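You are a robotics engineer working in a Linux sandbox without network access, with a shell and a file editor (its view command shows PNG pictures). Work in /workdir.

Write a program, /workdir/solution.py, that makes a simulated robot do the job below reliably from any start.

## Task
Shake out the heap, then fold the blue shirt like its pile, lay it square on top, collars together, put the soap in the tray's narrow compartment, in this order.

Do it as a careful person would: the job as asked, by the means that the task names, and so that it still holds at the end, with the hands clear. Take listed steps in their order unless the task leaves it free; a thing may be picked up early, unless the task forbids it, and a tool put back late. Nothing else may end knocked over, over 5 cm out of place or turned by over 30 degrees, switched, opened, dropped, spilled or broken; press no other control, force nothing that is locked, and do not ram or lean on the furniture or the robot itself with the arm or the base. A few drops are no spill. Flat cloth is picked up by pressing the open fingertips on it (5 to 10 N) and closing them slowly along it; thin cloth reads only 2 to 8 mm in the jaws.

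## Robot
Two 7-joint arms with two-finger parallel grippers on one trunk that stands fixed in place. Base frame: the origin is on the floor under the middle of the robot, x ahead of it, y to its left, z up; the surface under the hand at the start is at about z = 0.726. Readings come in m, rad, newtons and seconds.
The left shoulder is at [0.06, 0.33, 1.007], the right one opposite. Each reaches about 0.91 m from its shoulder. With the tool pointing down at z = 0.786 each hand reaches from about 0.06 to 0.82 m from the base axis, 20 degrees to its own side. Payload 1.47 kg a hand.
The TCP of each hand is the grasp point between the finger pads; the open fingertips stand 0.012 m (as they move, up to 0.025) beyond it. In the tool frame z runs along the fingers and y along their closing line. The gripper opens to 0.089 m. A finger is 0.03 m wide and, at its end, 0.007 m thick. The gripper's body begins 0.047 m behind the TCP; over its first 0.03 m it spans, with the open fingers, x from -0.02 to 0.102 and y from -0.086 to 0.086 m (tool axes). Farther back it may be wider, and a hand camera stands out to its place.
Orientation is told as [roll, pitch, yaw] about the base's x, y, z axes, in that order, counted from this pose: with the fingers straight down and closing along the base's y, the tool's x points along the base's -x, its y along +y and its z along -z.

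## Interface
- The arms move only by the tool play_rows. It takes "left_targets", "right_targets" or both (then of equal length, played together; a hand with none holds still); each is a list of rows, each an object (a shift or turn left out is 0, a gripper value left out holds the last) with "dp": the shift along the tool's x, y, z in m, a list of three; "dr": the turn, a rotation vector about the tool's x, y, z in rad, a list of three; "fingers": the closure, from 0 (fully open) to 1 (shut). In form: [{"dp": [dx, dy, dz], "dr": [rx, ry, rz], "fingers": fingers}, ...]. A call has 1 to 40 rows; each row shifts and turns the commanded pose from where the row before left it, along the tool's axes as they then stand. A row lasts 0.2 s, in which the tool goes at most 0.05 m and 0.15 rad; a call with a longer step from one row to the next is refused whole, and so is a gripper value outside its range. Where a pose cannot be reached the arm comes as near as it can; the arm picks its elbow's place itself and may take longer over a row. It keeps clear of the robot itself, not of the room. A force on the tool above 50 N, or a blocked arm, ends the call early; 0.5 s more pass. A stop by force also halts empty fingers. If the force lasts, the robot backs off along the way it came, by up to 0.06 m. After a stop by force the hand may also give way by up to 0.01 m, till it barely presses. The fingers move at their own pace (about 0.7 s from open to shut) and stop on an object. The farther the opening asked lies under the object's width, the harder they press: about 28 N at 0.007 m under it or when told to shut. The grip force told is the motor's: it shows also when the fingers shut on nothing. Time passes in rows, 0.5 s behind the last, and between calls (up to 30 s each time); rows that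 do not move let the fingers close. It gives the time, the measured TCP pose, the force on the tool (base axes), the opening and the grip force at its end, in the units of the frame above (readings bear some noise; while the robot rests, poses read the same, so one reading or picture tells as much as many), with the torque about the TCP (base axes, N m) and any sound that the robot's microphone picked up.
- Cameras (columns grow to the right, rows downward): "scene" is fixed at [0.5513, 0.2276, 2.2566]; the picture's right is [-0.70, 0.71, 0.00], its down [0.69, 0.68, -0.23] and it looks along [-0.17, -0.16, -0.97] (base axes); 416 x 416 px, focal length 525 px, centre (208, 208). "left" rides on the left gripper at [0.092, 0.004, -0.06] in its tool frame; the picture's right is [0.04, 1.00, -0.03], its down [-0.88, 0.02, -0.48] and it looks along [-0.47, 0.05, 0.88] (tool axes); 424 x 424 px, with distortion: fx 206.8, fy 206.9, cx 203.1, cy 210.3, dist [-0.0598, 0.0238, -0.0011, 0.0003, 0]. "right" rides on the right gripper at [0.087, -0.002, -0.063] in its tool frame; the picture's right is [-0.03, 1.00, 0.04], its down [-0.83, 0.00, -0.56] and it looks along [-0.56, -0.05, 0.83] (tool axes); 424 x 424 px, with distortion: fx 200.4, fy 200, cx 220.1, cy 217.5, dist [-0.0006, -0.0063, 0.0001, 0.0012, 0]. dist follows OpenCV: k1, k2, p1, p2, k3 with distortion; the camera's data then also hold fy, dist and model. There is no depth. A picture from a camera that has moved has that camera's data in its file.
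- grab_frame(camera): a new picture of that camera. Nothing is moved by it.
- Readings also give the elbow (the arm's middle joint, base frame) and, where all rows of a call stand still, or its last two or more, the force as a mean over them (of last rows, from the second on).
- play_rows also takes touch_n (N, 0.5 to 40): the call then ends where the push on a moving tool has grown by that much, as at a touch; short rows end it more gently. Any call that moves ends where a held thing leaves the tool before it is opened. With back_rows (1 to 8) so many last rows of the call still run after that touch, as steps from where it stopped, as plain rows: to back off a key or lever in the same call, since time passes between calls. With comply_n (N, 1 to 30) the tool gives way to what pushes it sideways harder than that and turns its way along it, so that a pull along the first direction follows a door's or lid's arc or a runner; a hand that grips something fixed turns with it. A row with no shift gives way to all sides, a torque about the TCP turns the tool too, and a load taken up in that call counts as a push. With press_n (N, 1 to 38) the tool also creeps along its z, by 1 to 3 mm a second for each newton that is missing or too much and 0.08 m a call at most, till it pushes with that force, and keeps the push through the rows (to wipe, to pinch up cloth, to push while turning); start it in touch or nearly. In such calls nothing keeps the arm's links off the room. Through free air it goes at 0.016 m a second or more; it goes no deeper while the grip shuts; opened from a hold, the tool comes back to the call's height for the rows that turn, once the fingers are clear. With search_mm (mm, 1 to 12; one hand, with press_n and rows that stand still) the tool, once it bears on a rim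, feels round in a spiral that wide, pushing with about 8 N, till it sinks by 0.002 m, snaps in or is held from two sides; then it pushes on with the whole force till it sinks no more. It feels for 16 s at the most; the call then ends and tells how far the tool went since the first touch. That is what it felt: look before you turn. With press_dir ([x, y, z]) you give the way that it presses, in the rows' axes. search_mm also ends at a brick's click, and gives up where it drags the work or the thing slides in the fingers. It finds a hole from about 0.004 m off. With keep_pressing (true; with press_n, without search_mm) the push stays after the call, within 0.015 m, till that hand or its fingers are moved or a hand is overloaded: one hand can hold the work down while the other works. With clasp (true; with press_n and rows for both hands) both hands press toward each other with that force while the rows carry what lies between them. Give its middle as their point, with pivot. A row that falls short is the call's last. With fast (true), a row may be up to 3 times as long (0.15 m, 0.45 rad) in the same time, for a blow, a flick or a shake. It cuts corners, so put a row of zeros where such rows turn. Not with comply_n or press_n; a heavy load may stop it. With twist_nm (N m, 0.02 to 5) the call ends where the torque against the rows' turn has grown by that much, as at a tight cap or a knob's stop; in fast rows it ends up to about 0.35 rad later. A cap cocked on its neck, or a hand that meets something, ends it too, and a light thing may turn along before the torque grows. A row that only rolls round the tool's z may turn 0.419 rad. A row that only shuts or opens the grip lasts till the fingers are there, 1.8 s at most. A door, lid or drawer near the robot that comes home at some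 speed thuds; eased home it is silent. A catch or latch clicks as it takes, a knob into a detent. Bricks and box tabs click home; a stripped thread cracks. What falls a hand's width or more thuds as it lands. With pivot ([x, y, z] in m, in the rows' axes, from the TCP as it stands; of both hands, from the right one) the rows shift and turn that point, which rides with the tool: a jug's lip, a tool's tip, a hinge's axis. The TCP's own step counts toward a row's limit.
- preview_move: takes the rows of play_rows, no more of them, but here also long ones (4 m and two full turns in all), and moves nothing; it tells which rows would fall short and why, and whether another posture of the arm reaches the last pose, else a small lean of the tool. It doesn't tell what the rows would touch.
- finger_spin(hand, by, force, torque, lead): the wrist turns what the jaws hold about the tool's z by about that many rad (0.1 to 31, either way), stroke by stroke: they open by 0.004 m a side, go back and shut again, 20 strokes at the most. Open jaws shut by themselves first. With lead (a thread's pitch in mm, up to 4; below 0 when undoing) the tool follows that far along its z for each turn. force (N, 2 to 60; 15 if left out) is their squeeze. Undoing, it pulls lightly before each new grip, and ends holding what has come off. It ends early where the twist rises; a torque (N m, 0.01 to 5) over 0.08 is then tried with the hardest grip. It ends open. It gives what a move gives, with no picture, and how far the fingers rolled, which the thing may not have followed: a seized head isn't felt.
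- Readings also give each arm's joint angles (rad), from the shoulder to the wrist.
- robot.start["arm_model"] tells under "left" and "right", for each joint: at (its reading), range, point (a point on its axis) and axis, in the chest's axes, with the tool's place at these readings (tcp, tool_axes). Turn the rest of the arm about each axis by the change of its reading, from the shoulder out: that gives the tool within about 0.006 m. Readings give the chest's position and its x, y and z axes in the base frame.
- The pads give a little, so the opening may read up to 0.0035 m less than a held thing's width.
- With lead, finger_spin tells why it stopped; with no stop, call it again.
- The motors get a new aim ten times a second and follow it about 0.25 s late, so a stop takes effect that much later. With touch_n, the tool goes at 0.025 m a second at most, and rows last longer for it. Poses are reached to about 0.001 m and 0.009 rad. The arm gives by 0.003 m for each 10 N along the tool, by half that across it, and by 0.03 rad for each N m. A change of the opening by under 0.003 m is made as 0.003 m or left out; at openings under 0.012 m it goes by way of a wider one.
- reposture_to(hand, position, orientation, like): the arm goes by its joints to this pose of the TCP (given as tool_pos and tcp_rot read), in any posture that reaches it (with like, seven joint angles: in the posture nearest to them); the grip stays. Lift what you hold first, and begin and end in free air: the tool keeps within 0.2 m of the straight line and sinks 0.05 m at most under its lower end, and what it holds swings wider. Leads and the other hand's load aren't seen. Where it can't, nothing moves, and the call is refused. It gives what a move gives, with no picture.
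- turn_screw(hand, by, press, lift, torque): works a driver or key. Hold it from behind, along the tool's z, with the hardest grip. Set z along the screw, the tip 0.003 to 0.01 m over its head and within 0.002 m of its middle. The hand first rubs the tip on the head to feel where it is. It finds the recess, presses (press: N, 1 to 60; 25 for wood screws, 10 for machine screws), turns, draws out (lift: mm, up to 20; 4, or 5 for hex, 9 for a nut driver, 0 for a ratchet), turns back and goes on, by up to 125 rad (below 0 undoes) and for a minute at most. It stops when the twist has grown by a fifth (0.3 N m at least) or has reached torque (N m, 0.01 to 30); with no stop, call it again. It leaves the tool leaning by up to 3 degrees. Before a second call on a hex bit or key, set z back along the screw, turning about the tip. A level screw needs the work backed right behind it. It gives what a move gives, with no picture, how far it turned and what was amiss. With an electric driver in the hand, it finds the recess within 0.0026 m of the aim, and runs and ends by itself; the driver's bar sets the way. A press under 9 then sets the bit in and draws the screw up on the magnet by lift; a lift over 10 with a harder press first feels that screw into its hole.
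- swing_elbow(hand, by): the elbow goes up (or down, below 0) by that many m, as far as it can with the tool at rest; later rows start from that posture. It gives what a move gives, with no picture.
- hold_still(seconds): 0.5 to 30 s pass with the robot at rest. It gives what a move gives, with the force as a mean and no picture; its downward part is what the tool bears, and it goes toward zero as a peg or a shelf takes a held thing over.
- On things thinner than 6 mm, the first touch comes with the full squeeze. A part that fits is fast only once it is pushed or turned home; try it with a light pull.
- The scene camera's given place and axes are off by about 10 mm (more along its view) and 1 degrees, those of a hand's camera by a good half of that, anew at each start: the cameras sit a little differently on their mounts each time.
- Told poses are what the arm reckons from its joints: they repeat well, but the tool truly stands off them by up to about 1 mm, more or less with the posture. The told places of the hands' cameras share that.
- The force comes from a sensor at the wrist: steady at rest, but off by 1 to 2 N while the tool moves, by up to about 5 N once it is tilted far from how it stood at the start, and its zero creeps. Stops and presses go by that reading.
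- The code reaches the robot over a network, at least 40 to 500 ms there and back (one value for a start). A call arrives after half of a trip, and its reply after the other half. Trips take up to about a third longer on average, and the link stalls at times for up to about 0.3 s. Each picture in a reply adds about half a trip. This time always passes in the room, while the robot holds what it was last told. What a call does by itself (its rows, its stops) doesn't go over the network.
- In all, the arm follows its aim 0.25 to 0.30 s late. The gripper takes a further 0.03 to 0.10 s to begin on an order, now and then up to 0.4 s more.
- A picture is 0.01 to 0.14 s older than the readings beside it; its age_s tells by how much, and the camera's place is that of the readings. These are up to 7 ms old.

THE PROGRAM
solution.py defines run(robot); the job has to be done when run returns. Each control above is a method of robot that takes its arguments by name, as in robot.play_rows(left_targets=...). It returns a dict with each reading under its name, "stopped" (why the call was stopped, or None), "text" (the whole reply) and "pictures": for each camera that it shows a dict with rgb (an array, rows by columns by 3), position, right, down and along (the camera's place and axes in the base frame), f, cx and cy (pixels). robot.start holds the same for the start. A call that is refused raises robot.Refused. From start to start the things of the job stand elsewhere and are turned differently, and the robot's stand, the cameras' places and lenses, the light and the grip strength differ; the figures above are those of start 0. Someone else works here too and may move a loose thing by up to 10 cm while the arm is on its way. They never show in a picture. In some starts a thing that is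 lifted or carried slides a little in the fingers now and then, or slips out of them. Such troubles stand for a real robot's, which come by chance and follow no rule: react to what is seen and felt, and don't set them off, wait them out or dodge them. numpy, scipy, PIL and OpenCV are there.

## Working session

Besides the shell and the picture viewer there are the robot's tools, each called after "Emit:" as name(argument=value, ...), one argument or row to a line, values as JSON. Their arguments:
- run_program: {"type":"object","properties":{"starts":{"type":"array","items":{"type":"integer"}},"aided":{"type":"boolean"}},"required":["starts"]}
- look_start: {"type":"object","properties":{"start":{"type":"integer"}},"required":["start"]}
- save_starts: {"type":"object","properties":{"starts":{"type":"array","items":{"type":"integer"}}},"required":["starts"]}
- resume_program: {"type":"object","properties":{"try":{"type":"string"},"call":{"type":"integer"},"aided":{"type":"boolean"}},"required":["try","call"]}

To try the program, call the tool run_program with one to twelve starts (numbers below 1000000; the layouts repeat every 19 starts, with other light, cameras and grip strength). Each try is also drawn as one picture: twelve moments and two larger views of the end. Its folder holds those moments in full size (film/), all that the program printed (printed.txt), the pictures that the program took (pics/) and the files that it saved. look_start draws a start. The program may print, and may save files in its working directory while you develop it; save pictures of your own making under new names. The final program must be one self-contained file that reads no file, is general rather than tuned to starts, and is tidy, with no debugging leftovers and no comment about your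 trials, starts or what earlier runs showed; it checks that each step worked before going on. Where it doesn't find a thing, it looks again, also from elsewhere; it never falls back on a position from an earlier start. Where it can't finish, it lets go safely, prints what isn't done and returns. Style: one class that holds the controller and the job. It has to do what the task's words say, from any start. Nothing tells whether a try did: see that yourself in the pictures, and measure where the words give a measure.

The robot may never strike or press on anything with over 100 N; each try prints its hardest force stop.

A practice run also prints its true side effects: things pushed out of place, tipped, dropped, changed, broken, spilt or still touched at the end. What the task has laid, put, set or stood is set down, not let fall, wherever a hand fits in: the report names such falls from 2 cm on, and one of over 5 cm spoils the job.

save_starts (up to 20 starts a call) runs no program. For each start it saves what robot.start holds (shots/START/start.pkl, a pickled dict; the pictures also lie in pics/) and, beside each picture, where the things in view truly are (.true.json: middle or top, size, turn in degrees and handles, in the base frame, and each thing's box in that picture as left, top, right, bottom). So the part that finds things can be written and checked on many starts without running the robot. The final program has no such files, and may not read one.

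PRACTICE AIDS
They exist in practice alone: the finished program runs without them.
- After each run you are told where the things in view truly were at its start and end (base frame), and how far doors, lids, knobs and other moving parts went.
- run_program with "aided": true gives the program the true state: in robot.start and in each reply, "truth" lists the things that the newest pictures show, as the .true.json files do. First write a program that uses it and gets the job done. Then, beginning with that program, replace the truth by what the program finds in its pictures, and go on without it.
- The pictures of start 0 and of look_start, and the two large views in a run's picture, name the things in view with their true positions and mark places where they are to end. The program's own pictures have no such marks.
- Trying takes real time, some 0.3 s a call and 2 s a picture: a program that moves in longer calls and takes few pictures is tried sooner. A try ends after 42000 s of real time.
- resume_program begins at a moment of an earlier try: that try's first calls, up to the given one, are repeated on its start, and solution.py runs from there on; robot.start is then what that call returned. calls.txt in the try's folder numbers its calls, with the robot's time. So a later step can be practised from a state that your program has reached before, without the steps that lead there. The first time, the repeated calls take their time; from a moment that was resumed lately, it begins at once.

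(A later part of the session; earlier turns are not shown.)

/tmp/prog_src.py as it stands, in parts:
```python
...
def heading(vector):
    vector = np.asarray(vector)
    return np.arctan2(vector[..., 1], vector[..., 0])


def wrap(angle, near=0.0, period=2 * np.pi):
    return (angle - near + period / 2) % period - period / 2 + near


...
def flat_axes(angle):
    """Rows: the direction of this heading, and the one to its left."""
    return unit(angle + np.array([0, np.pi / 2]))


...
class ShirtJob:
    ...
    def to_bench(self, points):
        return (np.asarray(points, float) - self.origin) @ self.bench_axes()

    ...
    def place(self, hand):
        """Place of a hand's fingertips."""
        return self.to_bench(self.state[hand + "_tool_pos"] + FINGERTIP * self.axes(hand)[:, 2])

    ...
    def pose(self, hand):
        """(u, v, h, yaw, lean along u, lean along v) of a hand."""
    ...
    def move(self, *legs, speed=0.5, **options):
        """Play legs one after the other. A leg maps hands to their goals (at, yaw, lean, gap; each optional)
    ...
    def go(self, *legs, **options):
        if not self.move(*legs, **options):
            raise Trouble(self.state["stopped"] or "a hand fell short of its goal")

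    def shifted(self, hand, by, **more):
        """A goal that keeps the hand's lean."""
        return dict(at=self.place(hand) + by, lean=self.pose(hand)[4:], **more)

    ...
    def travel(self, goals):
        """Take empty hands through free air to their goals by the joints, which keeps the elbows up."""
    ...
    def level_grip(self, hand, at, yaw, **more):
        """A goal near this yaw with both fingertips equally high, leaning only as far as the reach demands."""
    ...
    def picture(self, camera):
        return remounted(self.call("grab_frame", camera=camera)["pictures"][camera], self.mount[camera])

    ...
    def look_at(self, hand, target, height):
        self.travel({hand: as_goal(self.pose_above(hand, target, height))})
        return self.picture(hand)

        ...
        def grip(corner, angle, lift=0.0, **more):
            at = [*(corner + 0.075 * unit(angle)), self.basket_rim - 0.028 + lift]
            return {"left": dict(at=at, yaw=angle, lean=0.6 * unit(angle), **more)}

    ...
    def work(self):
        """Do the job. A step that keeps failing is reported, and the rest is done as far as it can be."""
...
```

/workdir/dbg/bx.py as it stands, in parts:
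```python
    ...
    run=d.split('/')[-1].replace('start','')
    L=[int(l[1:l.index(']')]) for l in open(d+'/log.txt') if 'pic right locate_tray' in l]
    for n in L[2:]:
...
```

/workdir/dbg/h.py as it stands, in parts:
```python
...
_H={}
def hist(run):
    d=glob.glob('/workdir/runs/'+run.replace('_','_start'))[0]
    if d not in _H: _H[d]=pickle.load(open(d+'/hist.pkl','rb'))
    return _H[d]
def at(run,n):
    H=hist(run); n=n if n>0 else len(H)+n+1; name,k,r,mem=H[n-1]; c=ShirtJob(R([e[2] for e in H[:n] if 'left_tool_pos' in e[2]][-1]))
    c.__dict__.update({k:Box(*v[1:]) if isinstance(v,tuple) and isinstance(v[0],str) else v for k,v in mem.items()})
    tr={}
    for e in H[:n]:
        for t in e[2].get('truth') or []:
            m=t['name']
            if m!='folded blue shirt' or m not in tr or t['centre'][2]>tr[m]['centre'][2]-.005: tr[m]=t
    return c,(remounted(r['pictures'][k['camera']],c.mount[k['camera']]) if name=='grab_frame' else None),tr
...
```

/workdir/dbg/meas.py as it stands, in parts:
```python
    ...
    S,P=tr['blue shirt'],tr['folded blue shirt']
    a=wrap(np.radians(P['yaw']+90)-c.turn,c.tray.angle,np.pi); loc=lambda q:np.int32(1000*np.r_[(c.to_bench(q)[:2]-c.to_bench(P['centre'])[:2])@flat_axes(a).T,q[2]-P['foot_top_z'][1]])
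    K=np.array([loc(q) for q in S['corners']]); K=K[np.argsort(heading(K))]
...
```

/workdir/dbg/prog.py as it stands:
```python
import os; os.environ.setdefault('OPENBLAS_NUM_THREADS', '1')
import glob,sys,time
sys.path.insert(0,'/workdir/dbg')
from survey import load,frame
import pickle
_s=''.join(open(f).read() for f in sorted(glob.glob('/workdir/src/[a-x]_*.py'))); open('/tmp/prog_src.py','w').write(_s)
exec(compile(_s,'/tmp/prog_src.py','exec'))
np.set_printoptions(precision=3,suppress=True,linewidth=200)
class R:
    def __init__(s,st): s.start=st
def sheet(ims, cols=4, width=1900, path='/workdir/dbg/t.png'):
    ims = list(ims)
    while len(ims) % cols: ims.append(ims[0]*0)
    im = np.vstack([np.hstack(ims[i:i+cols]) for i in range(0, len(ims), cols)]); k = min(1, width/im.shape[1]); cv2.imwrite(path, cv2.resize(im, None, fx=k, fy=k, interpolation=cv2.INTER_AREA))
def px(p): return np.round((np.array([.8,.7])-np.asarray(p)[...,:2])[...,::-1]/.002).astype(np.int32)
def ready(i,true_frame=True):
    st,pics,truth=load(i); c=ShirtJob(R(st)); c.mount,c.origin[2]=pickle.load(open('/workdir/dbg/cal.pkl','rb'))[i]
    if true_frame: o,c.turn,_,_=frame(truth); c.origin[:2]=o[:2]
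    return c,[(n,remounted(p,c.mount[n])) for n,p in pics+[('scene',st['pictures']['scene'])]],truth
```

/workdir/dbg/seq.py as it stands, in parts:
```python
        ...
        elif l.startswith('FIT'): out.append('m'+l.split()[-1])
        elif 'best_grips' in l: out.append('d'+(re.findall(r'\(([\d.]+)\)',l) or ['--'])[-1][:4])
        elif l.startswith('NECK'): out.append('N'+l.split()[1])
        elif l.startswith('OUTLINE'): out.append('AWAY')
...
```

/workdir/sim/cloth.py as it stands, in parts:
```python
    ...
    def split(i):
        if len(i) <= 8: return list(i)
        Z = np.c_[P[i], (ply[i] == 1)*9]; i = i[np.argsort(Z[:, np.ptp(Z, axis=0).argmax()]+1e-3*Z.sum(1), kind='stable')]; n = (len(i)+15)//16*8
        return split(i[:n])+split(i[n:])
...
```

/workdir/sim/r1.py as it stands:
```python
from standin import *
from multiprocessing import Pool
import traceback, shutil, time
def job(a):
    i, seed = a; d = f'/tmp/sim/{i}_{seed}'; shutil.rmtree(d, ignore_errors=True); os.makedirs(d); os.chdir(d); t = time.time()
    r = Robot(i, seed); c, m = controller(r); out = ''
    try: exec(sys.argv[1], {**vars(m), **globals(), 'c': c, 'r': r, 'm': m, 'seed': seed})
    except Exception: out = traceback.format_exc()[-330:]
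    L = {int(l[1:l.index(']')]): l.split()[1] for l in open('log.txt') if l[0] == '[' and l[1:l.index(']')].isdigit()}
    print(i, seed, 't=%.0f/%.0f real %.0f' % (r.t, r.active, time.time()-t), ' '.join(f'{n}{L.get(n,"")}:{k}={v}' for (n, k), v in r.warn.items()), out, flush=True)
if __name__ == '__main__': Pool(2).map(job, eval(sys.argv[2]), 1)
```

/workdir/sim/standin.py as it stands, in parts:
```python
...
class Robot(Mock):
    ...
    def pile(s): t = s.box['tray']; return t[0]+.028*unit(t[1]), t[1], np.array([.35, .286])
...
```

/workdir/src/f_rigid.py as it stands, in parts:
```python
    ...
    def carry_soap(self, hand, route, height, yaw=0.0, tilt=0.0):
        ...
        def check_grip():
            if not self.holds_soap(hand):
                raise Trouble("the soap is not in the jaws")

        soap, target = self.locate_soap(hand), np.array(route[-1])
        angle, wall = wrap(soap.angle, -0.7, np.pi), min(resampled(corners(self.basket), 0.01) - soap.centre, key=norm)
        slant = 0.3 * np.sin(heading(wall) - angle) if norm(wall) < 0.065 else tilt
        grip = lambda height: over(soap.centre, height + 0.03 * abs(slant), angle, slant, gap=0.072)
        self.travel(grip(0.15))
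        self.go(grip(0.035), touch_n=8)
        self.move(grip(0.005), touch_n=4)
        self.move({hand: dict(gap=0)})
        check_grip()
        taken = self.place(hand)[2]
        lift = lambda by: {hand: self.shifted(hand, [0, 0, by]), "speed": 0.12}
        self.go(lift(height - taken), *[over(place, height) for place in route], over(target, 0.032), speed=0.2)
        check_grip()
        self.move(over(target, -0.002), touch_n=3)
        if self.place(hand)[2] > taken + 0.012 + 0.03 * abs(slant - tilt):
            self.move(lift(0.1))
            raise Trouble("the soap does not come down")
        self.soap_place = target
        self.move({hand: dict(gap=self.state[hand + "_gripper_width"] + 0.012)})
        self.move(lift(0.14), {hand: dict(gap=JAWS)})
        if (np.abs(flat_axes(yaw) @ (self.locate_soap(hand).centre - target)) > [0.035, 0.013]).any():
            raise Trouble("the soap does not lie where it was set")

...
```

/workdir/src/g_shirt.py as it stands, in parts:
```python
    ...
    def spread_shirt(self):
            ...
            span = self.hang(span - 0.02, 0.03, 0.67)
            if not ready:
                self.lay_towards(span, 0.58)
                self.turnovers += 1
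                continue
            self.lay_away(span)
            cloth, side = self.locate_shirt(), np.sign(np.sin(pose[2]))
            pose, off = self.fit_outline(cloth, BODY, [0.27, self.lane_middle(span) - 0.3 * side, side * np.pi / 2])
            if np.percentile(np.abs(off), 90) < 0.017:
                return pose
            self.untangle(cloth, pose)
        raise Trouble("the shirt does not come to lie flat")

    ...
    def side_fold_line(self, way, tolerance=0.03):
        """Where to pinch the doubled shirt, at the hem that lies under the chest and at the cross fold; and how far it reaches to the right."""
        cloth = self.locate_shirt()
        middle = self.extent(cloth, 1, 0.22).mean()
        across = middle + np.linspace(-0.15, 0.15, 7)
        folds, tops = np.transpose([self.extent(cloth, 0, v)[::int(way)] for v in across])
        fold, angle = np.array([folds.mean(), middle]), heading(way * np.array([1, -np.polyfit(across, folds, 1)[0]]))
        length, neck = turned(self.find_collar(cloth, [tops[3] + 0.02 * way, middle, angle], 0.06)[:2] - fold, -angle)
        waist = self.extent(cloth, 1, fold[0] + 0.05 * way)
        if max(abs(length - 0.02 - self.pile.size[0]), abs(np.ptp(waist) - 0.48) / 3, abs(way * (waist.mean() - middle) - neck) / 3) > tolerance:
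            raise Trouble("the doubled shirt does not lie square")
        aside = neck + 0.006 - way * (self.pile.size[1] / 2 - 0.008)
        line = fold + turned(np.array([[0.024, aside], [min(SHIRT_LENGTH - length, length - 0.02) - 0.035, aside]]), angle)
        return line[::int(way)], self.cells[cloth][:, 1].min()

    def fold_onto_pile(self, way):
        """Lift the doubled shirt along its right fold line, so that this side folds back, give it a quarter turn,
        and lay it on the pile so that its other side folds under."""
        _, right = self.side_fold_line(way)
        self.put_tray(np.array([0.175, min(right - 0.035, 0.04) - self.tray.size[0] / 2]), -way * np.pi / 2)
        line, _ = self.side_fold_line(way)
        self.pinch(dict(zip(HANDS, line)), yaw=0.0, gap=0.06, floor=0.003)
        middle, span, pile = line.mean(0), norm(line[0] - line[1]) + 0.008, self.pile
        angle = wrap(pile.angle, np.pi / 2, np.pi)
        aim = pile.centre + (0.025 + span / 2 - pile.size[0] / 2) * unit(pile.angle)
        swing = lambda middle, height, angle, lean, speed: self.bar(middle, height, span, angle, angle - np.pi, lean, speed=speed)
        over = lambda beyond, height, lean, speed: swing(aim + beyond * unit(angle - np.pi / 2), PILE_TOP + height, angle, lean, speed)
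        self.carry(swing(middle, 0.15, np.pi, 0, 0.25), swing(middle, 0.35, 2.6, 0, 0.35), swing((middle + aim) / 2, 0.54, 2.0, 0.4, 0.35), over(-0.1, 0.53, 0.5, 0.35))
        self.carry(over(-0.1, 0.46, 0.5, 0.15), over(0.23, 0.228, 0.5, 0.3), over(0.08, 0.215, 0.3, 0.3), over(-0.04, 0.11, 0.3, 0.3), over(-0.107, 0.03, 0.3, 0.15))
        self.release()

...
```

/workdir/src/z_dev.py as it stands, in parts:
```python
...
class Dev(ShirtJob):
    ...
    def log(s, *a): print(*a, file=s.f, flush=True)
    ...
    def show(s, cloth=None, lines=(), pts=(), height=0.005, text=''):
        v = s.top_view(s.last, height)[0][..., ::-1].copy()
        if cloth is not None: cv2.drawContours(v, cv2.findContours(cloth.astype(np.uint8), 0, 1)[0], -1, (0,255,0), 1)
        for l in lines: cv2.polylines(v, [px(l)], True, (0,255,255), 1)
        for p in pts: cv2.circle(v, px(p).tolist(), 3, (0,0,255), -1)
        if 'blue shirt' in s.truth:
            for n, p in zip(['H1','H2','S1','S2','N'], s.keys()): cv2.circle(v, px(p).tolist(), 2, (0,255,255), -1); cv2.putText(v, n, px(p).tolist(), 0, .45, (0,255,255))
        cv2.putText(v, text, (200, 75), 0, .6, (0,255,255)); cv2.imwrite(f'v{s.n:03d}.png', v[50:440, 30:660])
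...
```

View /workdir/dbg/t.png

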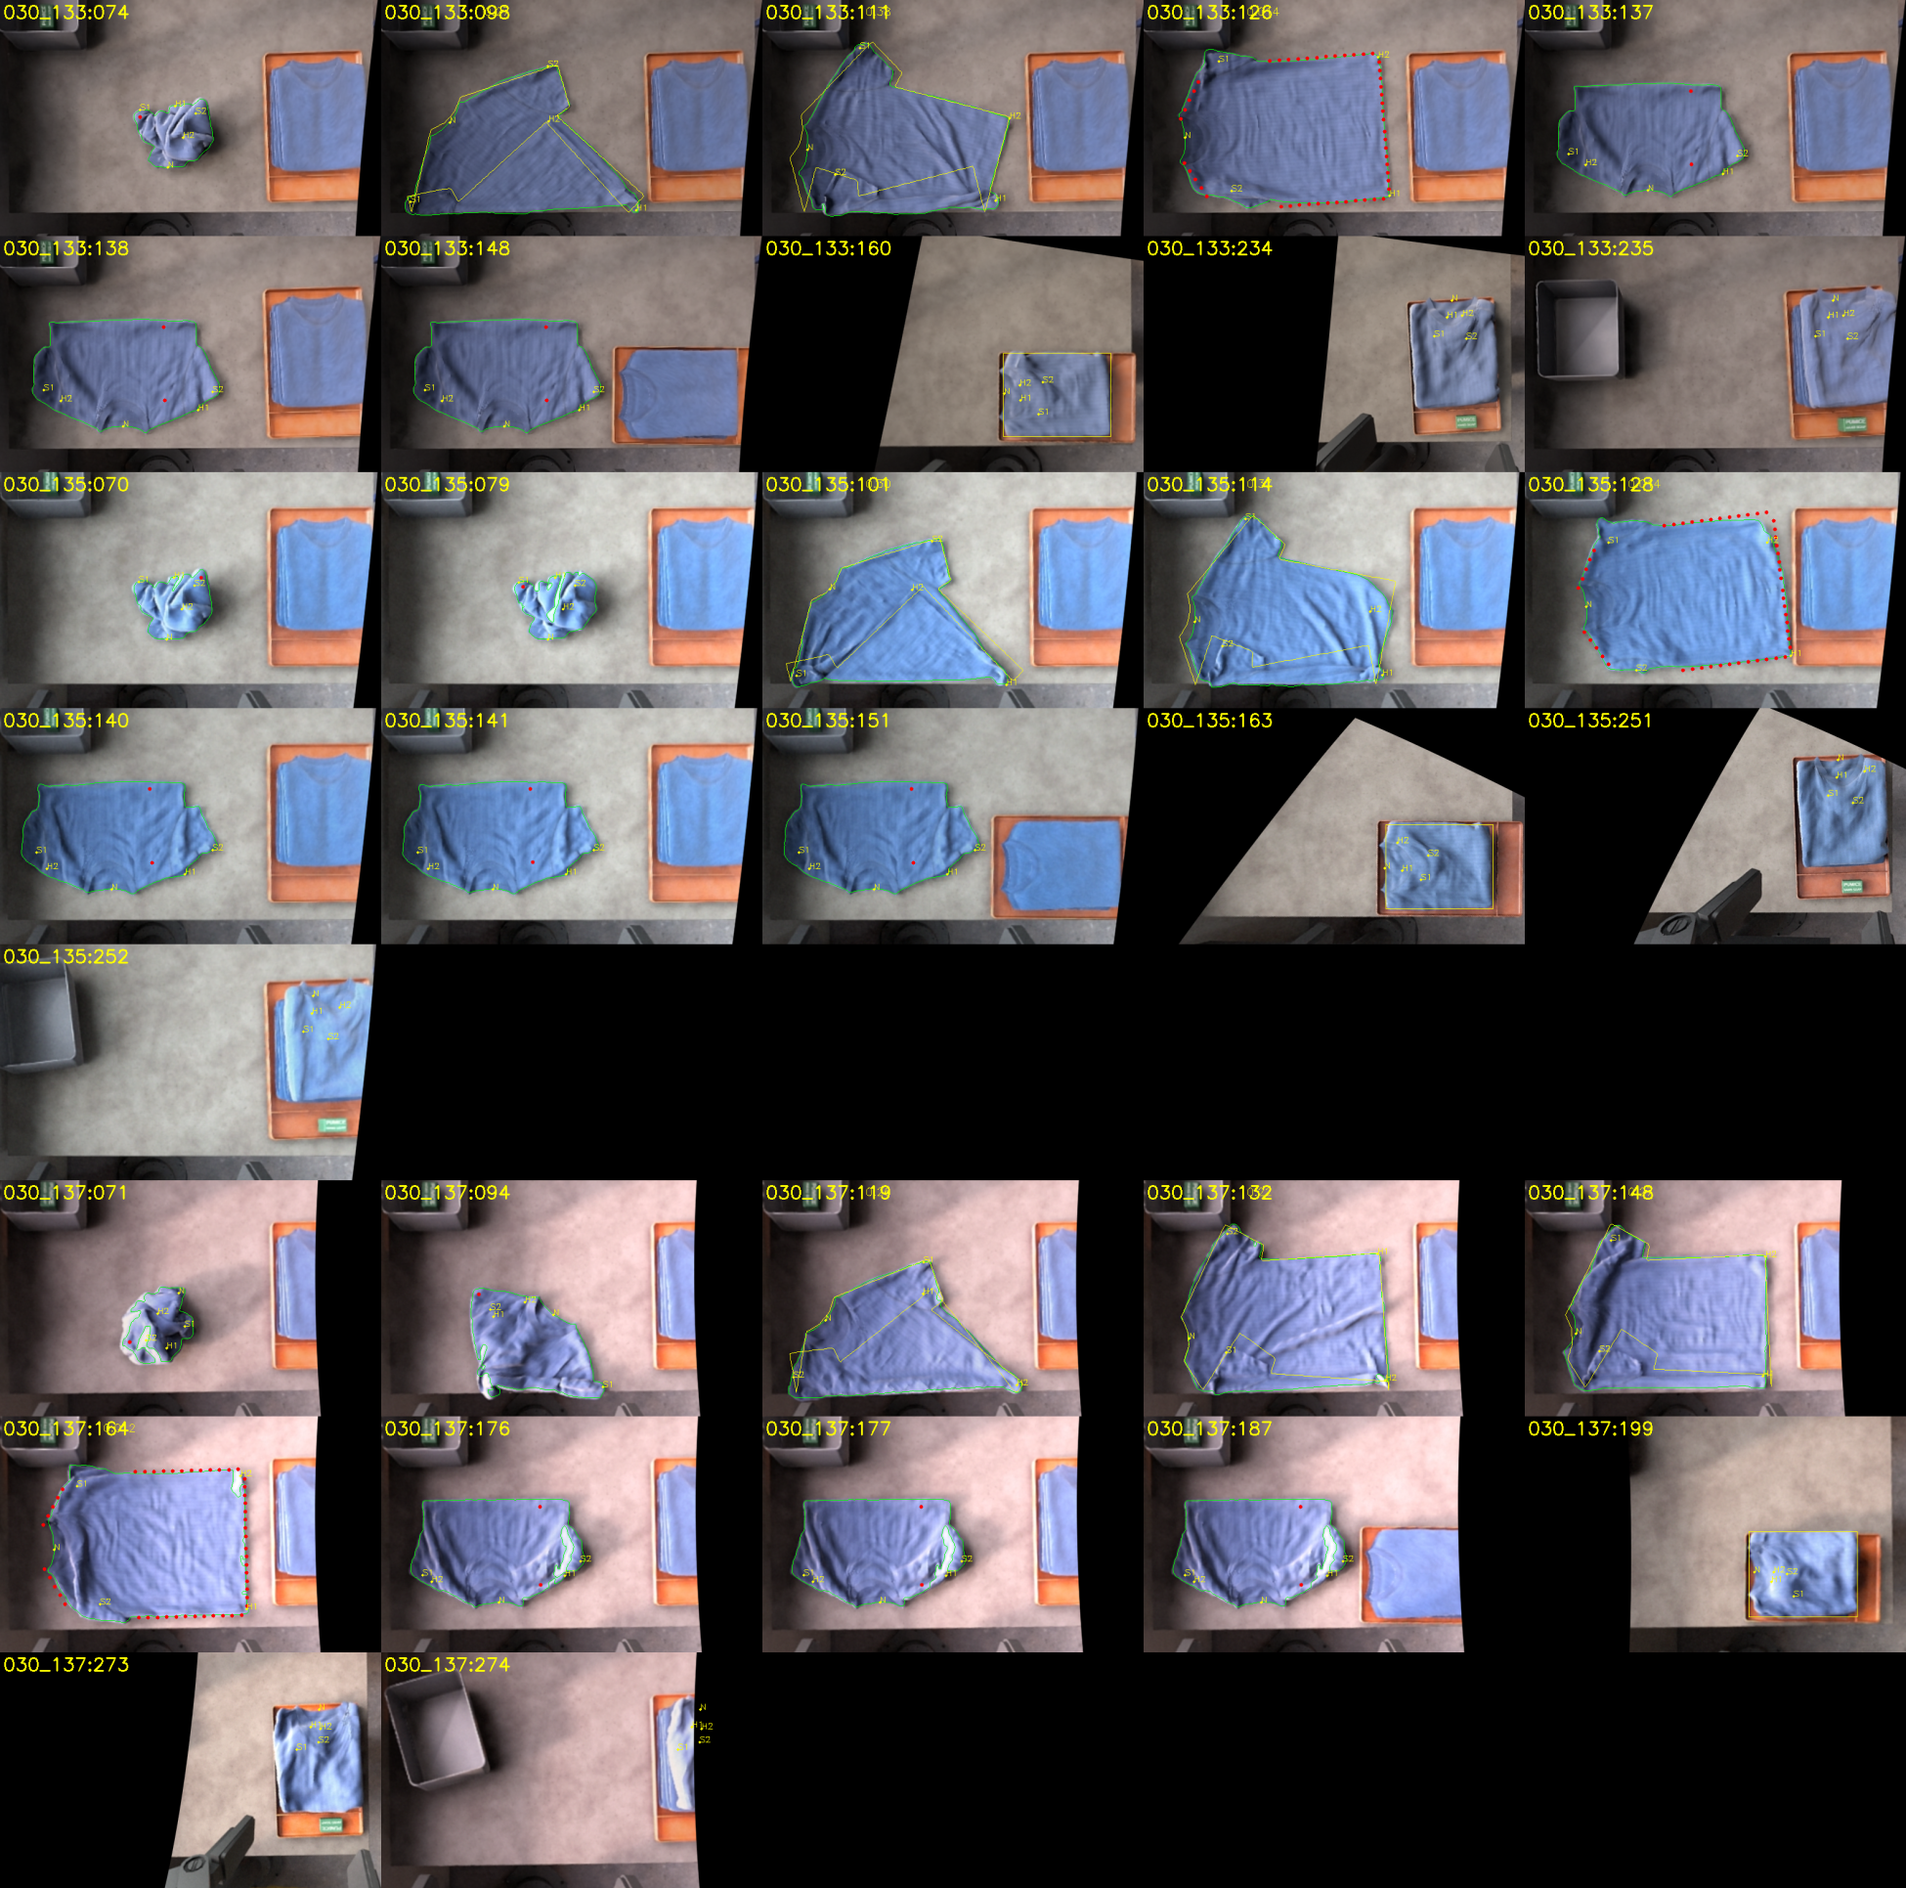

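```bash
cd /workdir/dbg; cat > ol.py <<'E'
from h import *
import h,re
for d in sorted(sum([glob.glob('/workdir/runs/'+a+'*') for a in sys.argv[1:]],[])):
    run=d.split('/')[-1].replace('start',''); T=open(d+'/log.txt').read(); out=[]
    for m in re.finditer(r'([\d.]+)\nOUTLINE \[[^\]]*\] \[([^\]]*)\]',T):
        a=np.array(m[2].split(),float); e=np.maximum(-a,a/2); out.append('o%s p90 %.1f mean %.1f'%(m[1],np.percentile(e,90),-a.mean()))
    ns=[int(x) for x in re.findall(r'\[(\d+)\] fold_onto_pile/pinch',T)]
    s=''
    if ns:
        c,_,_=at(run,ns[-1]); s='L %s R %s'%(c.pose('left')[[0,3,4]].round(2),c.pose('right')[[0,3,4]].round(2))
        c,p,tr=at(run,-2); S,P=tr['blue shirt'],tr['folded blue shirt']
        a=wrap(np.radians(P['yaw']+90)-c.turn,c.tray.angle,np.pi); K=np.array([(c.to_bench(q)[:2]-c.to_bench(P['centre'])[:2])@flat_axes(a).T for q in S['corners']]); K=K[np.argsort(heading(K))]
        s+=' z %d top %d corners %d %d'%(1000*(S['centre'][2]-P['foot_top_z'][1]),1000*(S['top_z']-P['foot_top_z'][1]),1000*K[0,0],1000*K[3,0])
    print(run,s,'|',' | '.join(out[::-1])); h._H.clear()
E
python3 ol.py 026 027 029 030; ls ../runs/030_start133; grep -l "def pat\|smooth_packet\|def press" -r .. --include=*.py | head
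```

```text
026_114 L [0.14 0.   0.  ] R [0.4  0.01 0.3 ] z 14 top 51 corners -151 -171 | o0.88 p90 6.0 mean 0.5
026_115 L [ 0.09 -0.    0.  ] R [ 0.35 -0.   -0.  ] z 14 top 42 corners -167 -173 | o0.88 p90 7.1 mean -0.5
026_117 L [ 0.07  0.   -0.  ] R [ 0.34  0.   -0.  ] z 14 top 48 corners -171 -179 | o0.87 p90 6.0 mean -1.3
026_119 L [0.12 0.   0.  ] R [0.39 0.   0.  ] z 14 top 51 corners -188 -180 | o0.87 p90 13.0 mean 2.7
026_121 L [0.14 0.   0.  ] R [0.4  0.   0.24] z 14 top 48 corners -152 -172 | o0.88 p90 5.0 mean -2.6
026_124 L [ 0.05 -0.   -0.  ] R [ 0.3 -0.   0. ] z 13 top 50 corners -180 -181 | o0.84 p90 11.1 mean 0.6
027_118  | o0.84 p90 19.1 mean 6.9 | o0.83 p90 20.1 mean 7.9 | o0.84 p90 22.2 mean 8.9
027_120 L [ 0.15  0.   -0.  ] R [0.4  0.   0.24] z 13 top 45 corners -149 -167 | o0.89 p90 5.2 mean -3.4
027_122 L [ 0.16  0.   -0.01] R [0.41 0.   0.16] z 14 top 53 corners -166 -169 | o0.88 p90 7.0 mean -1.4
027_123 L [ 0.07 -0.   -0.  ] R [ 0.32 -0.    0.  ] z 11 top 42 corners -181 -159 | o0.9 p90 4.6 mean -2.9
027_125 L [ 0.22  0.   -0.  ] R [0.47 0.   0.07] z 13 top 46 corners -153 -175 | o0.87 p90 6.0 mean -1.9
027_126 L [ 0.06 -0.   -0.  ] R [0.3  0.   0.03] z 11 top 47 corners -171 -175 | o0.89 p90 6.6 mean -4.5
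027_127 L [0.09 0.   0.  ] R [0.33 0.   0.08] z 12 top 45 corners -179 -180 | o0.9 p90 7.0 mean -0.9
027_128 L [0.21 0.   0.  ] R [0.45 0.   0.  ] z 16 top 56 corners -172 -178 | o0.88 p90 6.0 mean -1.2 | o0.86 p90 6.1 mean -2.8
027_129  | o0.79 p90 43.0 mean 21.5 | o0.78 p90 41.1 mean 21.2
027_130 L [ 0.1  0.  -0. ] R [ 0.35 -0.    0.  ] z 12 top 54 corners -181 -183 | o0.89 p90 4.7 mean -2.7
027_131 L [0.16 0.   0.  ] R [0.4  0.   0.37] z 13 top 41 corners -184 -171 | o0.89 p90 5.0 mean -1.7
027_132 L [0.13 0.   0.  ] R [ 0.37  0.   -0.  ] z 13 top 50 corners -177 -162 | o0.9 p90 5.1 mean -2.6
029_118  | o0.88 p90 5.0 mean -0.1 | o0.84 p90 22.3 mean 9.0
030_133 L [ 0.16  0.   -0.  ] R [ 0.4 -0.   0.3] z 13 top 46 corners -144 -175 | o0.88 p90 7.6 mean -1.6
030_134 L [ 0.09 -0.   -0.  ] R [0.33 0.   0.01] z 13 top 46 corners -178 -169 | o0.88 p90 7.6 mean -4.5
030_135 L [ 0.19 -0.   -0.01] R [ 0.43 -0.    0.32] z 13 top 56 corners -137 -173 | o0.85 p90 13.2 mean 3.5
030_136 L [0.07 0.   0.01] R [ 0.32 -0.   -0.  ] z 11 top 47 corners -174 -174 | o0.89 p90 4.6 mean -2.8
030_137 L [0.14 0.   0.  ] R [ 0.4  -0.    0.45] z 18 top 65 corners -171 -165 | o0.85 p90 11.1 mean 4.8
030_138 L [ 0.11 -0.   -0.  ] R [0.36 0.   0.  ] z 14 top 52 corners -183 -179 | o0.9 p90 6.1 mean -3.8
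030_146 L [ 0.09  0.   -0.  ] R [0.35 0.   0.15] z 13 top 46 corners -183 -173 | o0.89 p90 11.0 mean 3.7
030_147 L [ 0.09 -0.    0.  ] R [ 0.33  0.   -0.01] z 13 top 52 corners -175 -176 | o0.89 p90 5.8 mean -4.2
030_148 L [ 0.07 -0.   -0.  ] R [ 0.33 -0.   -0.  ] z 11 top 46 corners -179 -164 | o0.88 p90 4.6 mean -3.1
030_149 L [0.12 0.01 0.01] R [ 0.37 -0.    0.  ] z 11 top 46 corners -181 -157 | o0.9 p90 5.1 mean -2.5
030_150 L [ 0.15 -0.01 -0.  ] R [0.4  0.01 0.39] z 13 top 49 corners -131 -170 | o0.86 p90 6.0 mean 1.1 | o0.82 p90 26.1 mean 8.8 | o0.88 p90 9.6 mean -3.3
030_151 L [ 0.24 -0.    0.  ] R [ 0.49 -0.    0.01] z 12 top 39 corners -174 -163 | o0.88 p90 5.0 mean -1.2 | o0.84 p90 14.0 mean 6.6
calls.txt
film
film.png
hist.pkl
log.txt
pics
printed.txt
solution.py
v074.png
v098.png
v111.png
v126.png
v137.png
v138.png
v148.png
v160.png
v234.png
v235.png
../dbg/h.py
```

```bash
cd /workdir; cat > /tmp/e.py <<'E'
def experiment(c):
    c.limit = 24; c.redo = 2; c.work(); c.look_at('right', c.tray.centre, .5); c.show(height=.058)
    def tell(w): S = c.truth['blue shirt']; c.log('PAT', w, c.n, S['top_z'], S['centre'][2], [q[2] for q in S['corners']])
    tell('before')
    if int(c.state['t']) % 2:
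        for a, b in ((-.145, .105), (-.145, -.105), (-.05, -.105), (-.05, .105), (.06, .105), (.06, -.105)):
            p = c.pile.centre + np.array([a, b]) @ flat_axes(c.pile.angle)
            g = lambda h: {'right': c.level_grip('right', [*p, h], c.pile.angle - np.pi/2, gap=0.04)}
            c.go(g(.14)); c.go(g(.085), speed=.2); c.move(g(.045), touch_n=6); c.go(g(.14), speed=.2)
    c.look_at('right', c.tray.centre, .5); c.show(height=.058); tell('after'); c.picture('left'); c.show()
E
./ed <<'E'
rep("""            if np.percentile(np.abs(off), 90) < 0.017:""","""            if np.percentile(np.maximum(-off, off / 2), 90) < np.interp(self.shakes_left, [12, 24], [0.017, 0.01]):""")
rep("""[[0.024, aside], [min""","""[[0.02 + 0.004 * way, aside], [min""")
rep("""(0.025 + span / 2 - pile.size[0] / 2)""","""(0.021 + 0.004 * way + span / 2 - pile.size[0] / 2)""")
rep("""        self.travel(grip(0.15))
        self.go(grip(0.035), touch_n=8)
        self.move(grip(0.005), touch_n=4)
""","""        lift = lambda by: {hand: self.shifted(hand, [0, 0, by]), "speed": 0.12}
        self.travel(grip(0.15))
        self.go(grip(0.035), touch_n=8)
        if not self.move(grip(0.005), touch_n=4):
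            self.move(lift(0.005))
""")
rep("""        taken = self.place(hand)[2]
        lift = lambda by: {hand: self.shifted(hand, [0, 0, by]), "speed": 0.12}
""","""        taken = self.place(hand)[2]
""")
E
cd sim; timeout 550 python3 r1.py "c.cleared(); X[:N,:2]+=3; c.store_soap()" '[(14,0),(4,1)]' 2>&1 | tail -4 | cut -c1-200; timeout 400 python3 r1.py "$(cat /tmp/fold.txt)" '[(0,0),(5,1)]' 2>&1 | tail -4 | cut -c1-200
```

```text
14 0 t=87/0 real 1  
4 1 t=88/0 real 1  
sol.Trouble: the doubled shirt does not lie square

the folded shirt sticks out over its pile
5 1 t=232/21 real 13 29travel/reposture:arms=-0.001 30fold_onto_pile/pinch:arms=-0.001 31fold_onto_pile/pinch:arms=-0.013 32fold_onto_pile/pinch:arms=-0.01 33<module>/fold_onto_pile:arms=-0.003 
```

Emit:
run_program(
  starts=[139,140,141,142,143,144,145,152,154,156,167,169],
  aided=true,
)

```text
start 139: the program ran to its end; ended at 496 s after 264 calls; force stops 0; side effects: none; picture: runs/031_start139/film.png
truly, at the start (base frame, m): blue shirt middle [0.556, 0.061, 0.773], its own corners (two of the hem, then the upper outer ends) [[0.649, 0.058, 0.732], [0.543, 0.044, 0.73], [0.65, 0.176, 0.741], [0.617, -0.006, 0.73]], the middle of its top edge [0.451, 0.105, 0.733], 12% lying open; soap middle [0.441, 0.458, 0.742], turned 74.0 degrees; tray's narrow compartment top [0.33, -0.384, 0.733], turned -98.0 degrees; washing basket middle [0.728, 0.418, 0.772], turned 5.0 degrees
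truly, at the end (base frame, m): blue shirt middle [0.548, -0.415, 0.783], its own corners (two of the hem, then the upper outer ends) [[0.693, -0.407, 0.775], [0.664, -0.46, 0.779], [0.604, -0.369, 0.773], [0.585, -0.472, 0.784]], the middle of its top edge [0.727, -0.431, 0.774], 28% lying open; soap middle [0.327, -0.418, 0.746], turned 84.0 degrees; tray's narrow compartment top [0.329, -0.385, 0.733], turned -96.0 degrees; folded blue shirt middle [0.563, -0.413, 0.762], turned -95.0 degrees; orange van tray middle [0.527, -0.406, 0.738], turned -96.0 degrees; folded blue shirt middle [0.581, -0.409, 0.742], turned -97.0 degrees

start 140: the program ran to its end; ended at 620 s after 274 calls; force stops 0; side effects: none; picture: runs/031_start140/film.png
truly, at the start (base frame, m): blue shirt middle [0.572, -0.072, 0.775], its own corners (two of the hem, then the upper outer ends) [[0.666, -0.069, 0.735], [0.56, -0.089, 0.733], [0.659, 0.048, 0.743], [0.637, -0.135, 0.732]], the middle of its top edge [0.465, -0.034, 0.736], 12% lying open; soap middle [0.458, 0.304, 0.745], turned -36.0 degrees; tray's narrow compartment top [0.369, -0.515, 0.735], turned -96.0 degrees
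truly, at the end (base frame, m): blue shirt middle [0.581, -0.542, 0.788], its own corners (two of the hem, then the upper outer ends) [[0.719, -0.536, 0.776], [0.671, -0.558, 0.787], [0.63, -0.488, 0.776], [0.621, -0.569, 0.791]], the middle of its top edge [0.772, -0.538, 0.776], 29% lying open; soap middle [0.362, -0.549, 0.749], turned -94.0 degrees; tray's narrow compartment top [0.367, -0.514, 0.735], turned -94.0 degrees; folded blue shirt middle [0.609, -0.535, 0.765], turned -93.0 degrees; orange van tray middle [0.571, -0.528, 0.741], turned -94.0 degrees; folded blue shirt middle [0.626, -0.531, 0.744], turned -95.0 degrees

start 141: the program ran to its end; ended at 501 s after 272 calls; force stops 0; side effects: none; picture: runs/031_start141/film.png
truly, at the start (base frame, m): blue shirt middle [0.528, -0.054, 0.782], its own corners (two of the hem, then the upper outer ends) [[0.621, -0.048, 0.742], [0.517, -0.072, 0.74], [0.611, 0.069, 0.75], [0.595, -0.114, 0.739]], the middle of its top edge [0.419, -0.02, 0.743], 12% lying open; soap middle [0.417, 0.374, 0.751], turned 38.0 degrees; tray's narrow compartment top [0.342, -0.49, 0.742], turned -94.0 degrees; folded blue shirt middle [0.579, -0.511, 0.772], turned -93.0 degrees; orange van tray middle [0.542, -0.504, 0.747], turned -94.0 degrees
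truly, at the end (base frame, m): blue shirt middle [0.563, -0.502, 0.793], its own corners (two of the hem, then the upper outer ends) [[0.701, -0.468, 0.793], [0.693, -0.534, 0.783], [0.618, -0.448, 0.782], [0.617, -0.55, 0.791]], the middle of its top edge [0.741, -0.508, 0.783], 28% lying open; soap middle [0.333, -0.519, 0.755], turned 88.0 degrees; tray's narrow compartment top [0.336, -0.489, 0.742], turned -92.0 degrees; folded blue shirt middle [0.574, -0.501, 0.772], turned -90.0 degrees; orange van tray middle [0.537, -0.495, 0.747], turned -92.0 degrees; folded blue shirt middle [0.591, -0.497, 0.751], turned -93.0 degrees

start 142: the program ran to its end; ended at 514 s after 253 calls; force stops 0; side effects: none; picture: runs/031_start142/film.png
truly, at the start (base frame, m): blue shirt middle [0.495, -0.041, 0.777], its own corners (two of the hem, then the upper outer ends) [[0.401, -0.041, 0.737], [0.507, -0.023, 0.735], [0.405, -0.159, 0.745], [0.431, 0.024, 0.735]], the middle of its top edge [0.601, -0.08, 0.738], 12% lying open; soap middle [0.439, 0.245, 0.748], turned 100.0 degrees; tray's narrow compartment top [0.334, -0.543, 0.738], turned -95.0 degrees; folded blue shirt middle [0.572, -0.569, 0.767], turned -94.0 degrees; washing basket middle [0.707, 0.312, 0.774], turned 3.0 degrees; orange van tray middle [0.535, -0.562, 0.743], turned -95.0 degrees; folded blue shirt middle [0.589, -0.567, 0.747], turned -97.0 degrees
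truly, at the end (base frame, m): blue shirt middle [0.548, -0.569, 0.789], its own corners (two of the hem, then the upper outer ends) [[0.688, -0.551, 0.778], [0.705, -0.599, 0.778], [0.606, -0.51, 0.787], [0.557, -0.626, 0.778]], the middle of its top edge [0.72, -0.589, 0.783], 27% lying open; soap middle [0.328, -0.579, 0.752], turned 83.0 degrees; tray's narrow compartment top [0.334, -0.546, 0.738], turned -97.0 degrees; folded blue shirt middle [0.571, -0.579, 0.767], turned -96.0 degrees; orange van tray middle [0.534, -0.57, 0.743], turned -97.0 degrees; folded blue shirt middle [0.588, -0.578, 0.747], turned -98.0 degrees

start 143: the program ran to its end; ended at 535 s after 232 calls; force stops 0; side effects: none; picture: runs/031_start143/film.png
truly, at the start (base frame, m): blue shirt middle [0.528, -0.152, 0.781], its own corners (two of the hem, then the upper outer ends) [[0.44, -0.124, 0.739], [0.571, -0.115, 0.743], [0.553, -0.225, 0.738], [0.483, -0.058, 0.738]], the middle of its top edge [0.613, -0.263, 0.744], 12% lying open; soap middle [0.453, 0.197, 0.75], turned -128.0 degrees; tray's narrow compartment top [0.325, -0.591, 0.741], turned -98.0 degrees
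truly, at the end (base frame, m): blue shirt middle [0.533, -0.626, 0.792], its own corners (two of the hem, then the upper outer ends) [[0.655, -0.603, 0.781], [0.671, -0.659, 0.782], [0.601, -0.561, 0.789], [0.563, -0.683, 0.781]], the middle of its top edge [0.714, -0.657, 0.782], 27% lying open; soap middle [0.316, -0.622, 0.754], turned -99.0 degrees; tray's narrow compartment top [0.322, -0.592, 0.741], turned -98.0 degrees; folded blue shirt middle [0.556, -0.631, 0.77], turned -97.0 degrees; orange van tray middle [0.52, -0.621, 0.746], turned -98.0 degrees; folded blue shirt middle [0.573, -0.63, 0.75], turned -100.0 degrees

start 144: the program ran to its end; ended at 447 s after 232 calls; force stops 0; side effects: none; picture: runs/031_start144/film.png
truly, at the start (base frame, m): blue shirt middle [0.473, -0.025, 0.783], its own corners (two of the hem, then the upper outer ends) [[0.566, -0.022, 0.742], [0.461, -0.042, 0.741], [0.56, 0.096, 0.751], [0.538, -0.087, 0.74]], the middle of its top edge [0.366, 0.012, 0.743], 12% lying open; soap middle [0.353, 0.402, 0.752], turned 99.0 degrees; tray's narrow compartment top [0.282, -0.492, 0.743], turned -88.0 degrees
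truly, at the end (base frame, m): blue shirt middle [0.505, -0.477, 0.797], its own corners (two of the hem, then the upper outer ends) [[0.637, -0.414, 0.787], [0.632, -0.472, 0.784], [0.567, -0.446, 0.783], [0.547, -0.498, 0.794]], the middle of its top edge [0.681, -0.471, 0.784], 26% lying open; soap middle [0.278, -0.522, 0.755], turned 94.0 degrees; tray's narrow compartment top [0.278, -0.49, 0.743], turned -85.0 degrees; folded blue shirt middle [0.516, -0.475, 0.772], turned -84.0 degrees; orange van tray middle [0.479, -0.474, 0.748], turned -85.0 degrees; folded blue shirt middle [0.531, -0.46, 0.752], turned -87.0 degrees

start 145: the program ran to its end; ended at 905 s after 439 calls; force stops 0; side effects: none; picture: runs/031_start145/film.png
truly, at the start (base frame, m): blue shirt middle [0.559, 0.079, 0.761], its own corners (two of the hem, then the upper outer ends) [[0.506, 0.109, 0.741], [0.58, 0.108, 0.73], [0.489, -0.063, 0.729], [0.518, 0.12, 0.729]], the middle of its top edge [0.691, 0.027, 0.732], 15% lying open; soap middle [0.461, 0.34, 0.742], turned 52.0 degrees; tray's narrow compartment top [0.382, -0.425, 0.732], turned -94.0 degrees
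truly, at the end (base frame, m): blue shirt middle [0.6, -0.439, 0.786], its own corners (two of the hem, then the upper outer ends) [[0.722, -0.434, 0.773], [0.732, -0.447, 0.773], [0.662, -0.391, 0.782], [0.611, -0.506, 0.779]], the middle of its top edge [0.788, -0.452, 0.775], 27% lying open; soap middle [0.375, -0.459, 0.746], turned 85.0 degrees; tray's narrow compartment top [0.383, -0.428, 0.732], turned -95.0 degrees; folded blue shirt middle [0.637, -0.453, 0.762], turned -93.0 degrees; orange van tray middle [0.597, -0.446, 0.738], turned -95.0 degrees; folded blue shirt middle [0.654, -0.45, 0.741], turned -96.0 degrees

start 152: the program ran to its end; ended at 901 s after 435 calls; force stops 0; side effects: none; picture: runs/031_start152/film.png
truly, at the start (base frame, m): blue shirt middle [0.577, -0.004, 0.77], its own corners (two of the hem, then the upper outer ends) [[0.67, 0.004, 0.729], [0.567, -0.022, 0.728], [0.657, 0.121, 0.738], [0.646, -0.063, 0.727]], the middle of its top edge [0.468, 0.027, 0.73], 12% lying open; soap middle [0.46, 0.447, 0.739], turned -130.0 degrees; tray's narrow compartment top [0.403, -0.457, 0.73], turned -88.0 degrees; orange van tray middle [0.603, -0.451, 0.735], turned -88.0 degrees; folded blue shirt middle [0.64, -0.453, 0.759], turned -87.0 degrees; folded blue shirt middle [0.655, -0.446, 0.739], turned -89.0 degrees
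truly, at the end (base frame, m): blue shirt middle [0.617, -0.449, 0.782], its own corners (two of the hem, then the upper outer ends) [[0.763, -0.406, 0.771], [0.756, -0.461, 0.771], [0.648, -0.388, 0.77], [0.664, -0.474, 0.78]], the middle of its top edge [0.791, -0.449, 0.771], 26% lying open; soap middle [0.401, -0.496, 0.743], turned -87.0 degrees; tray's narrow compartment top [0.401, -0.462, 0.73], turned -87.0 degrees; folded blue shirt middle [0.638, -0.452, 0.759], turned -85.0 degrees; orange van tray middle [0.6, -0.451, 0.735], turned -87.0 degrees; folded blue shirt middle [0.653, -0.443, 0.739], turned -88.0 degrees

start 154: the program ran to its end; ended at 894 s after 454 calls; force stops 0; side effects: none; picture: runs/031_start154/film.png
truly, at the start (base frame, m): blue shirt middle [0.536, -0.031, 0.771], its own corners (two of the hem, then the upper outer ends) [[0.629, -0.021, 0.731], [0.526, -0.05, 0.729], [0.613, 0.095, 0.739], [0.605, -0.089, 0.728]], the middle of its top edge [0.426, -0.002, 0.732], 12% lying open; soap middle [0.358, 0.327, 0.74], turned -27.0 degrees; tray's narrow compartment top [0.394, -0.504, 0.732], turned -88.0 degrees
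truly, at the end (base frame, m): blue shirt middle [0.629, -0.496, 0.783], its own corners (two of the hem, then the upper outer ends) [[0.778, -0.427, 0.778], [0.752, -0.519, 0.779], [0.678, -0.424, 0.772], [0.658, -0.512, 0.78]], the middle of its top edge [0.807, -0.487, 0.775], 28% lying open; soap middle [0.388, -0.542, 0.744], turned -87.0 degrees; tray's narrow compartment top [0.391, -0.507, 0.732], turned -87.0 degrees; folded blue shirt middle [0.642, -0.497, 0.761], turned -85.0 degrees; orange van tray middle [0.602, -0.495, 0.737], turned -87.0 degrees; folded blue shirt middle [0.657, -0.488, 0.741], turned -88.0 degrees

start 156: the program ran to its end; ended at 999 s after 466 calls; force stops 0; side effects: none; picture: runs/031_start156/film.png
truly, at the start (base frame, m): blue shirt middle [0.555, 0.064, 0.777], its own corners (two of the hem, then the upper outer ends) [[0.494, 0.027, 0.739], [0.606, 0.063, 0.745], [0.57, -0.03, 0.738], [0.515, 0.096, 0.738]], the middle of its top edge [0.679, -0.003, 0.745], 13% lying open; soap middle [0.422, 0.392, 0.749], turned -145.0 degrees; tray's narrow compartment top [0.502, -0.479, 0.741], turned -85.0 degrees
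truly, at the end (base frame, m): blue shirt middle [0.719, -0.464, 0.793], its own corners (two of the hem, then the upper outer ends) [[0.844, -0.406, 0.784], [0.853, -0.475, 0.782], [0.767, -0.39, 0.79], [0.746, -0.493, 0.781]], the middle of its top edge [0.899, -0.455, 0.782], 28% lying open; soap middle [0.505, -0.514, 0.753], turned 94.0 degrees; tray's narrow compartment top [0.502, -0.481, 0.741], turned -86.0 degrees; folded blue shirt middle [0.735, -0.468, 0.77], turned -85.0 degrees; orange van tray middle [0.698, -0.467, 0.746], turned -86.0 degrees; folded blue shirt middle [0.752, -0.462, 0.75], turned -87.0 degrees

start 167: the program ran to its end; ended at 473 s after 253 calls; force stops 0; side effects: none; picture: runs/031_start167/film.png
truly, at the start (base frame, m): blue shirt middle [0.498, -0.016, 0.764], its own corners (two of the hem, then the upper outer ends) [[0.41, -0.032, 0.726], [0.532, -0.028, 0.725], [0.48, -0.176, 0.73], [0.438, 0.034, 0.725]], the middle of its top edge [0.613, -0.063, 0.728], 13% lying open; soap middle [0.388, 0.294, 0.738], turned -168.0 degrees; tray's narrow compartment top [0.341, -0.521, 0.728], turned -94.0 degrees
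truly, at the end (base frame, m): blue shirt middle [0.57, -0.547, 0.778], its own corners (two of the hem, then the upper outer ends) [[0.718, -0.529, 0.769], [0.716, -0.588, 0.769], [0.616, -0.505, 0.777], [0.603, -0.604, 0.769]], the middle of its top edge [0.747, -0.575, 0.769], 28% lying open; soap middle [0.334, -0.555, 0.742], turned 84.0 degrees; tray's narrow compartment top [0.339, -0.525, 0.728], turned -96.0 degrees; folded blue shirt middle [0.587, -0.554, 0.758], turned -95.0 degrees; orange van tray middle [0.548, -0.546, 0.734], turned -96.0 degrees; folded blue shirt middle [0.604, -0.555, 0.737], turned -97.0 degrees

start 169: the program ran to its end; ended at 602 s after 276 calls; force stops 0; side effects: none; picture: runs/031_start169/film.png
truly, at the start (base frame, m): blue shirt middle [0.595, -0.005, 0.765], its own corners (two of the hem, then the upper outer ends) [[0.687, 0.005, 0.724], [0.585, -0.024, 0.722], [0.671, 0.122, 0.733], [0.664, -0.062, 0.722]], the middle of its top edge [0.484, 0.023, 0.725], 12% lying open; soap middle [0.401, 0.412, 0.735], turned -56.0 degrees; tray's narrow compartment top [0.438, -0.48, 0.725], turned -85.0 degrees; folded blue shirt middle [0.68, -0.463, 0.754], turned -84.0 degrees; orange van tray middle [0.642, -0.462, 0.73], turned -85.0 degrees; folded blue shirt middle [0.695, -0.453, 0.734], turned -86.0 degrees
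truly, at the end (base frame, m): blue shirt middle [0.671, -0.455, 0.775], its own corners (two of the hem, then the upper outer ends) [[0.802, -0.413, 0.772], [0.8, -0.475, 0.766], [0.716, -0.386, 0.765], [0.723, -0.494, 0.779]], the middle of its top edge [0.846, -0.431, 0.766], 28% lying open; soap middle [0.441, -0.508, 0.739], turned -83.0 degrees; tray's narrow compartment top [0.439, -0.478, 0.725], turned -83.0 degrees; folded blue shirt middle [0.68, -0.453, 0.754], turned -82.0 degrees; orange van tray middle [0.642, -0.453, 0.73], turned -83.0 degrees; folded blue shirt middle [0.695, -0.44, 0.734], turned -85.0 degrees
```

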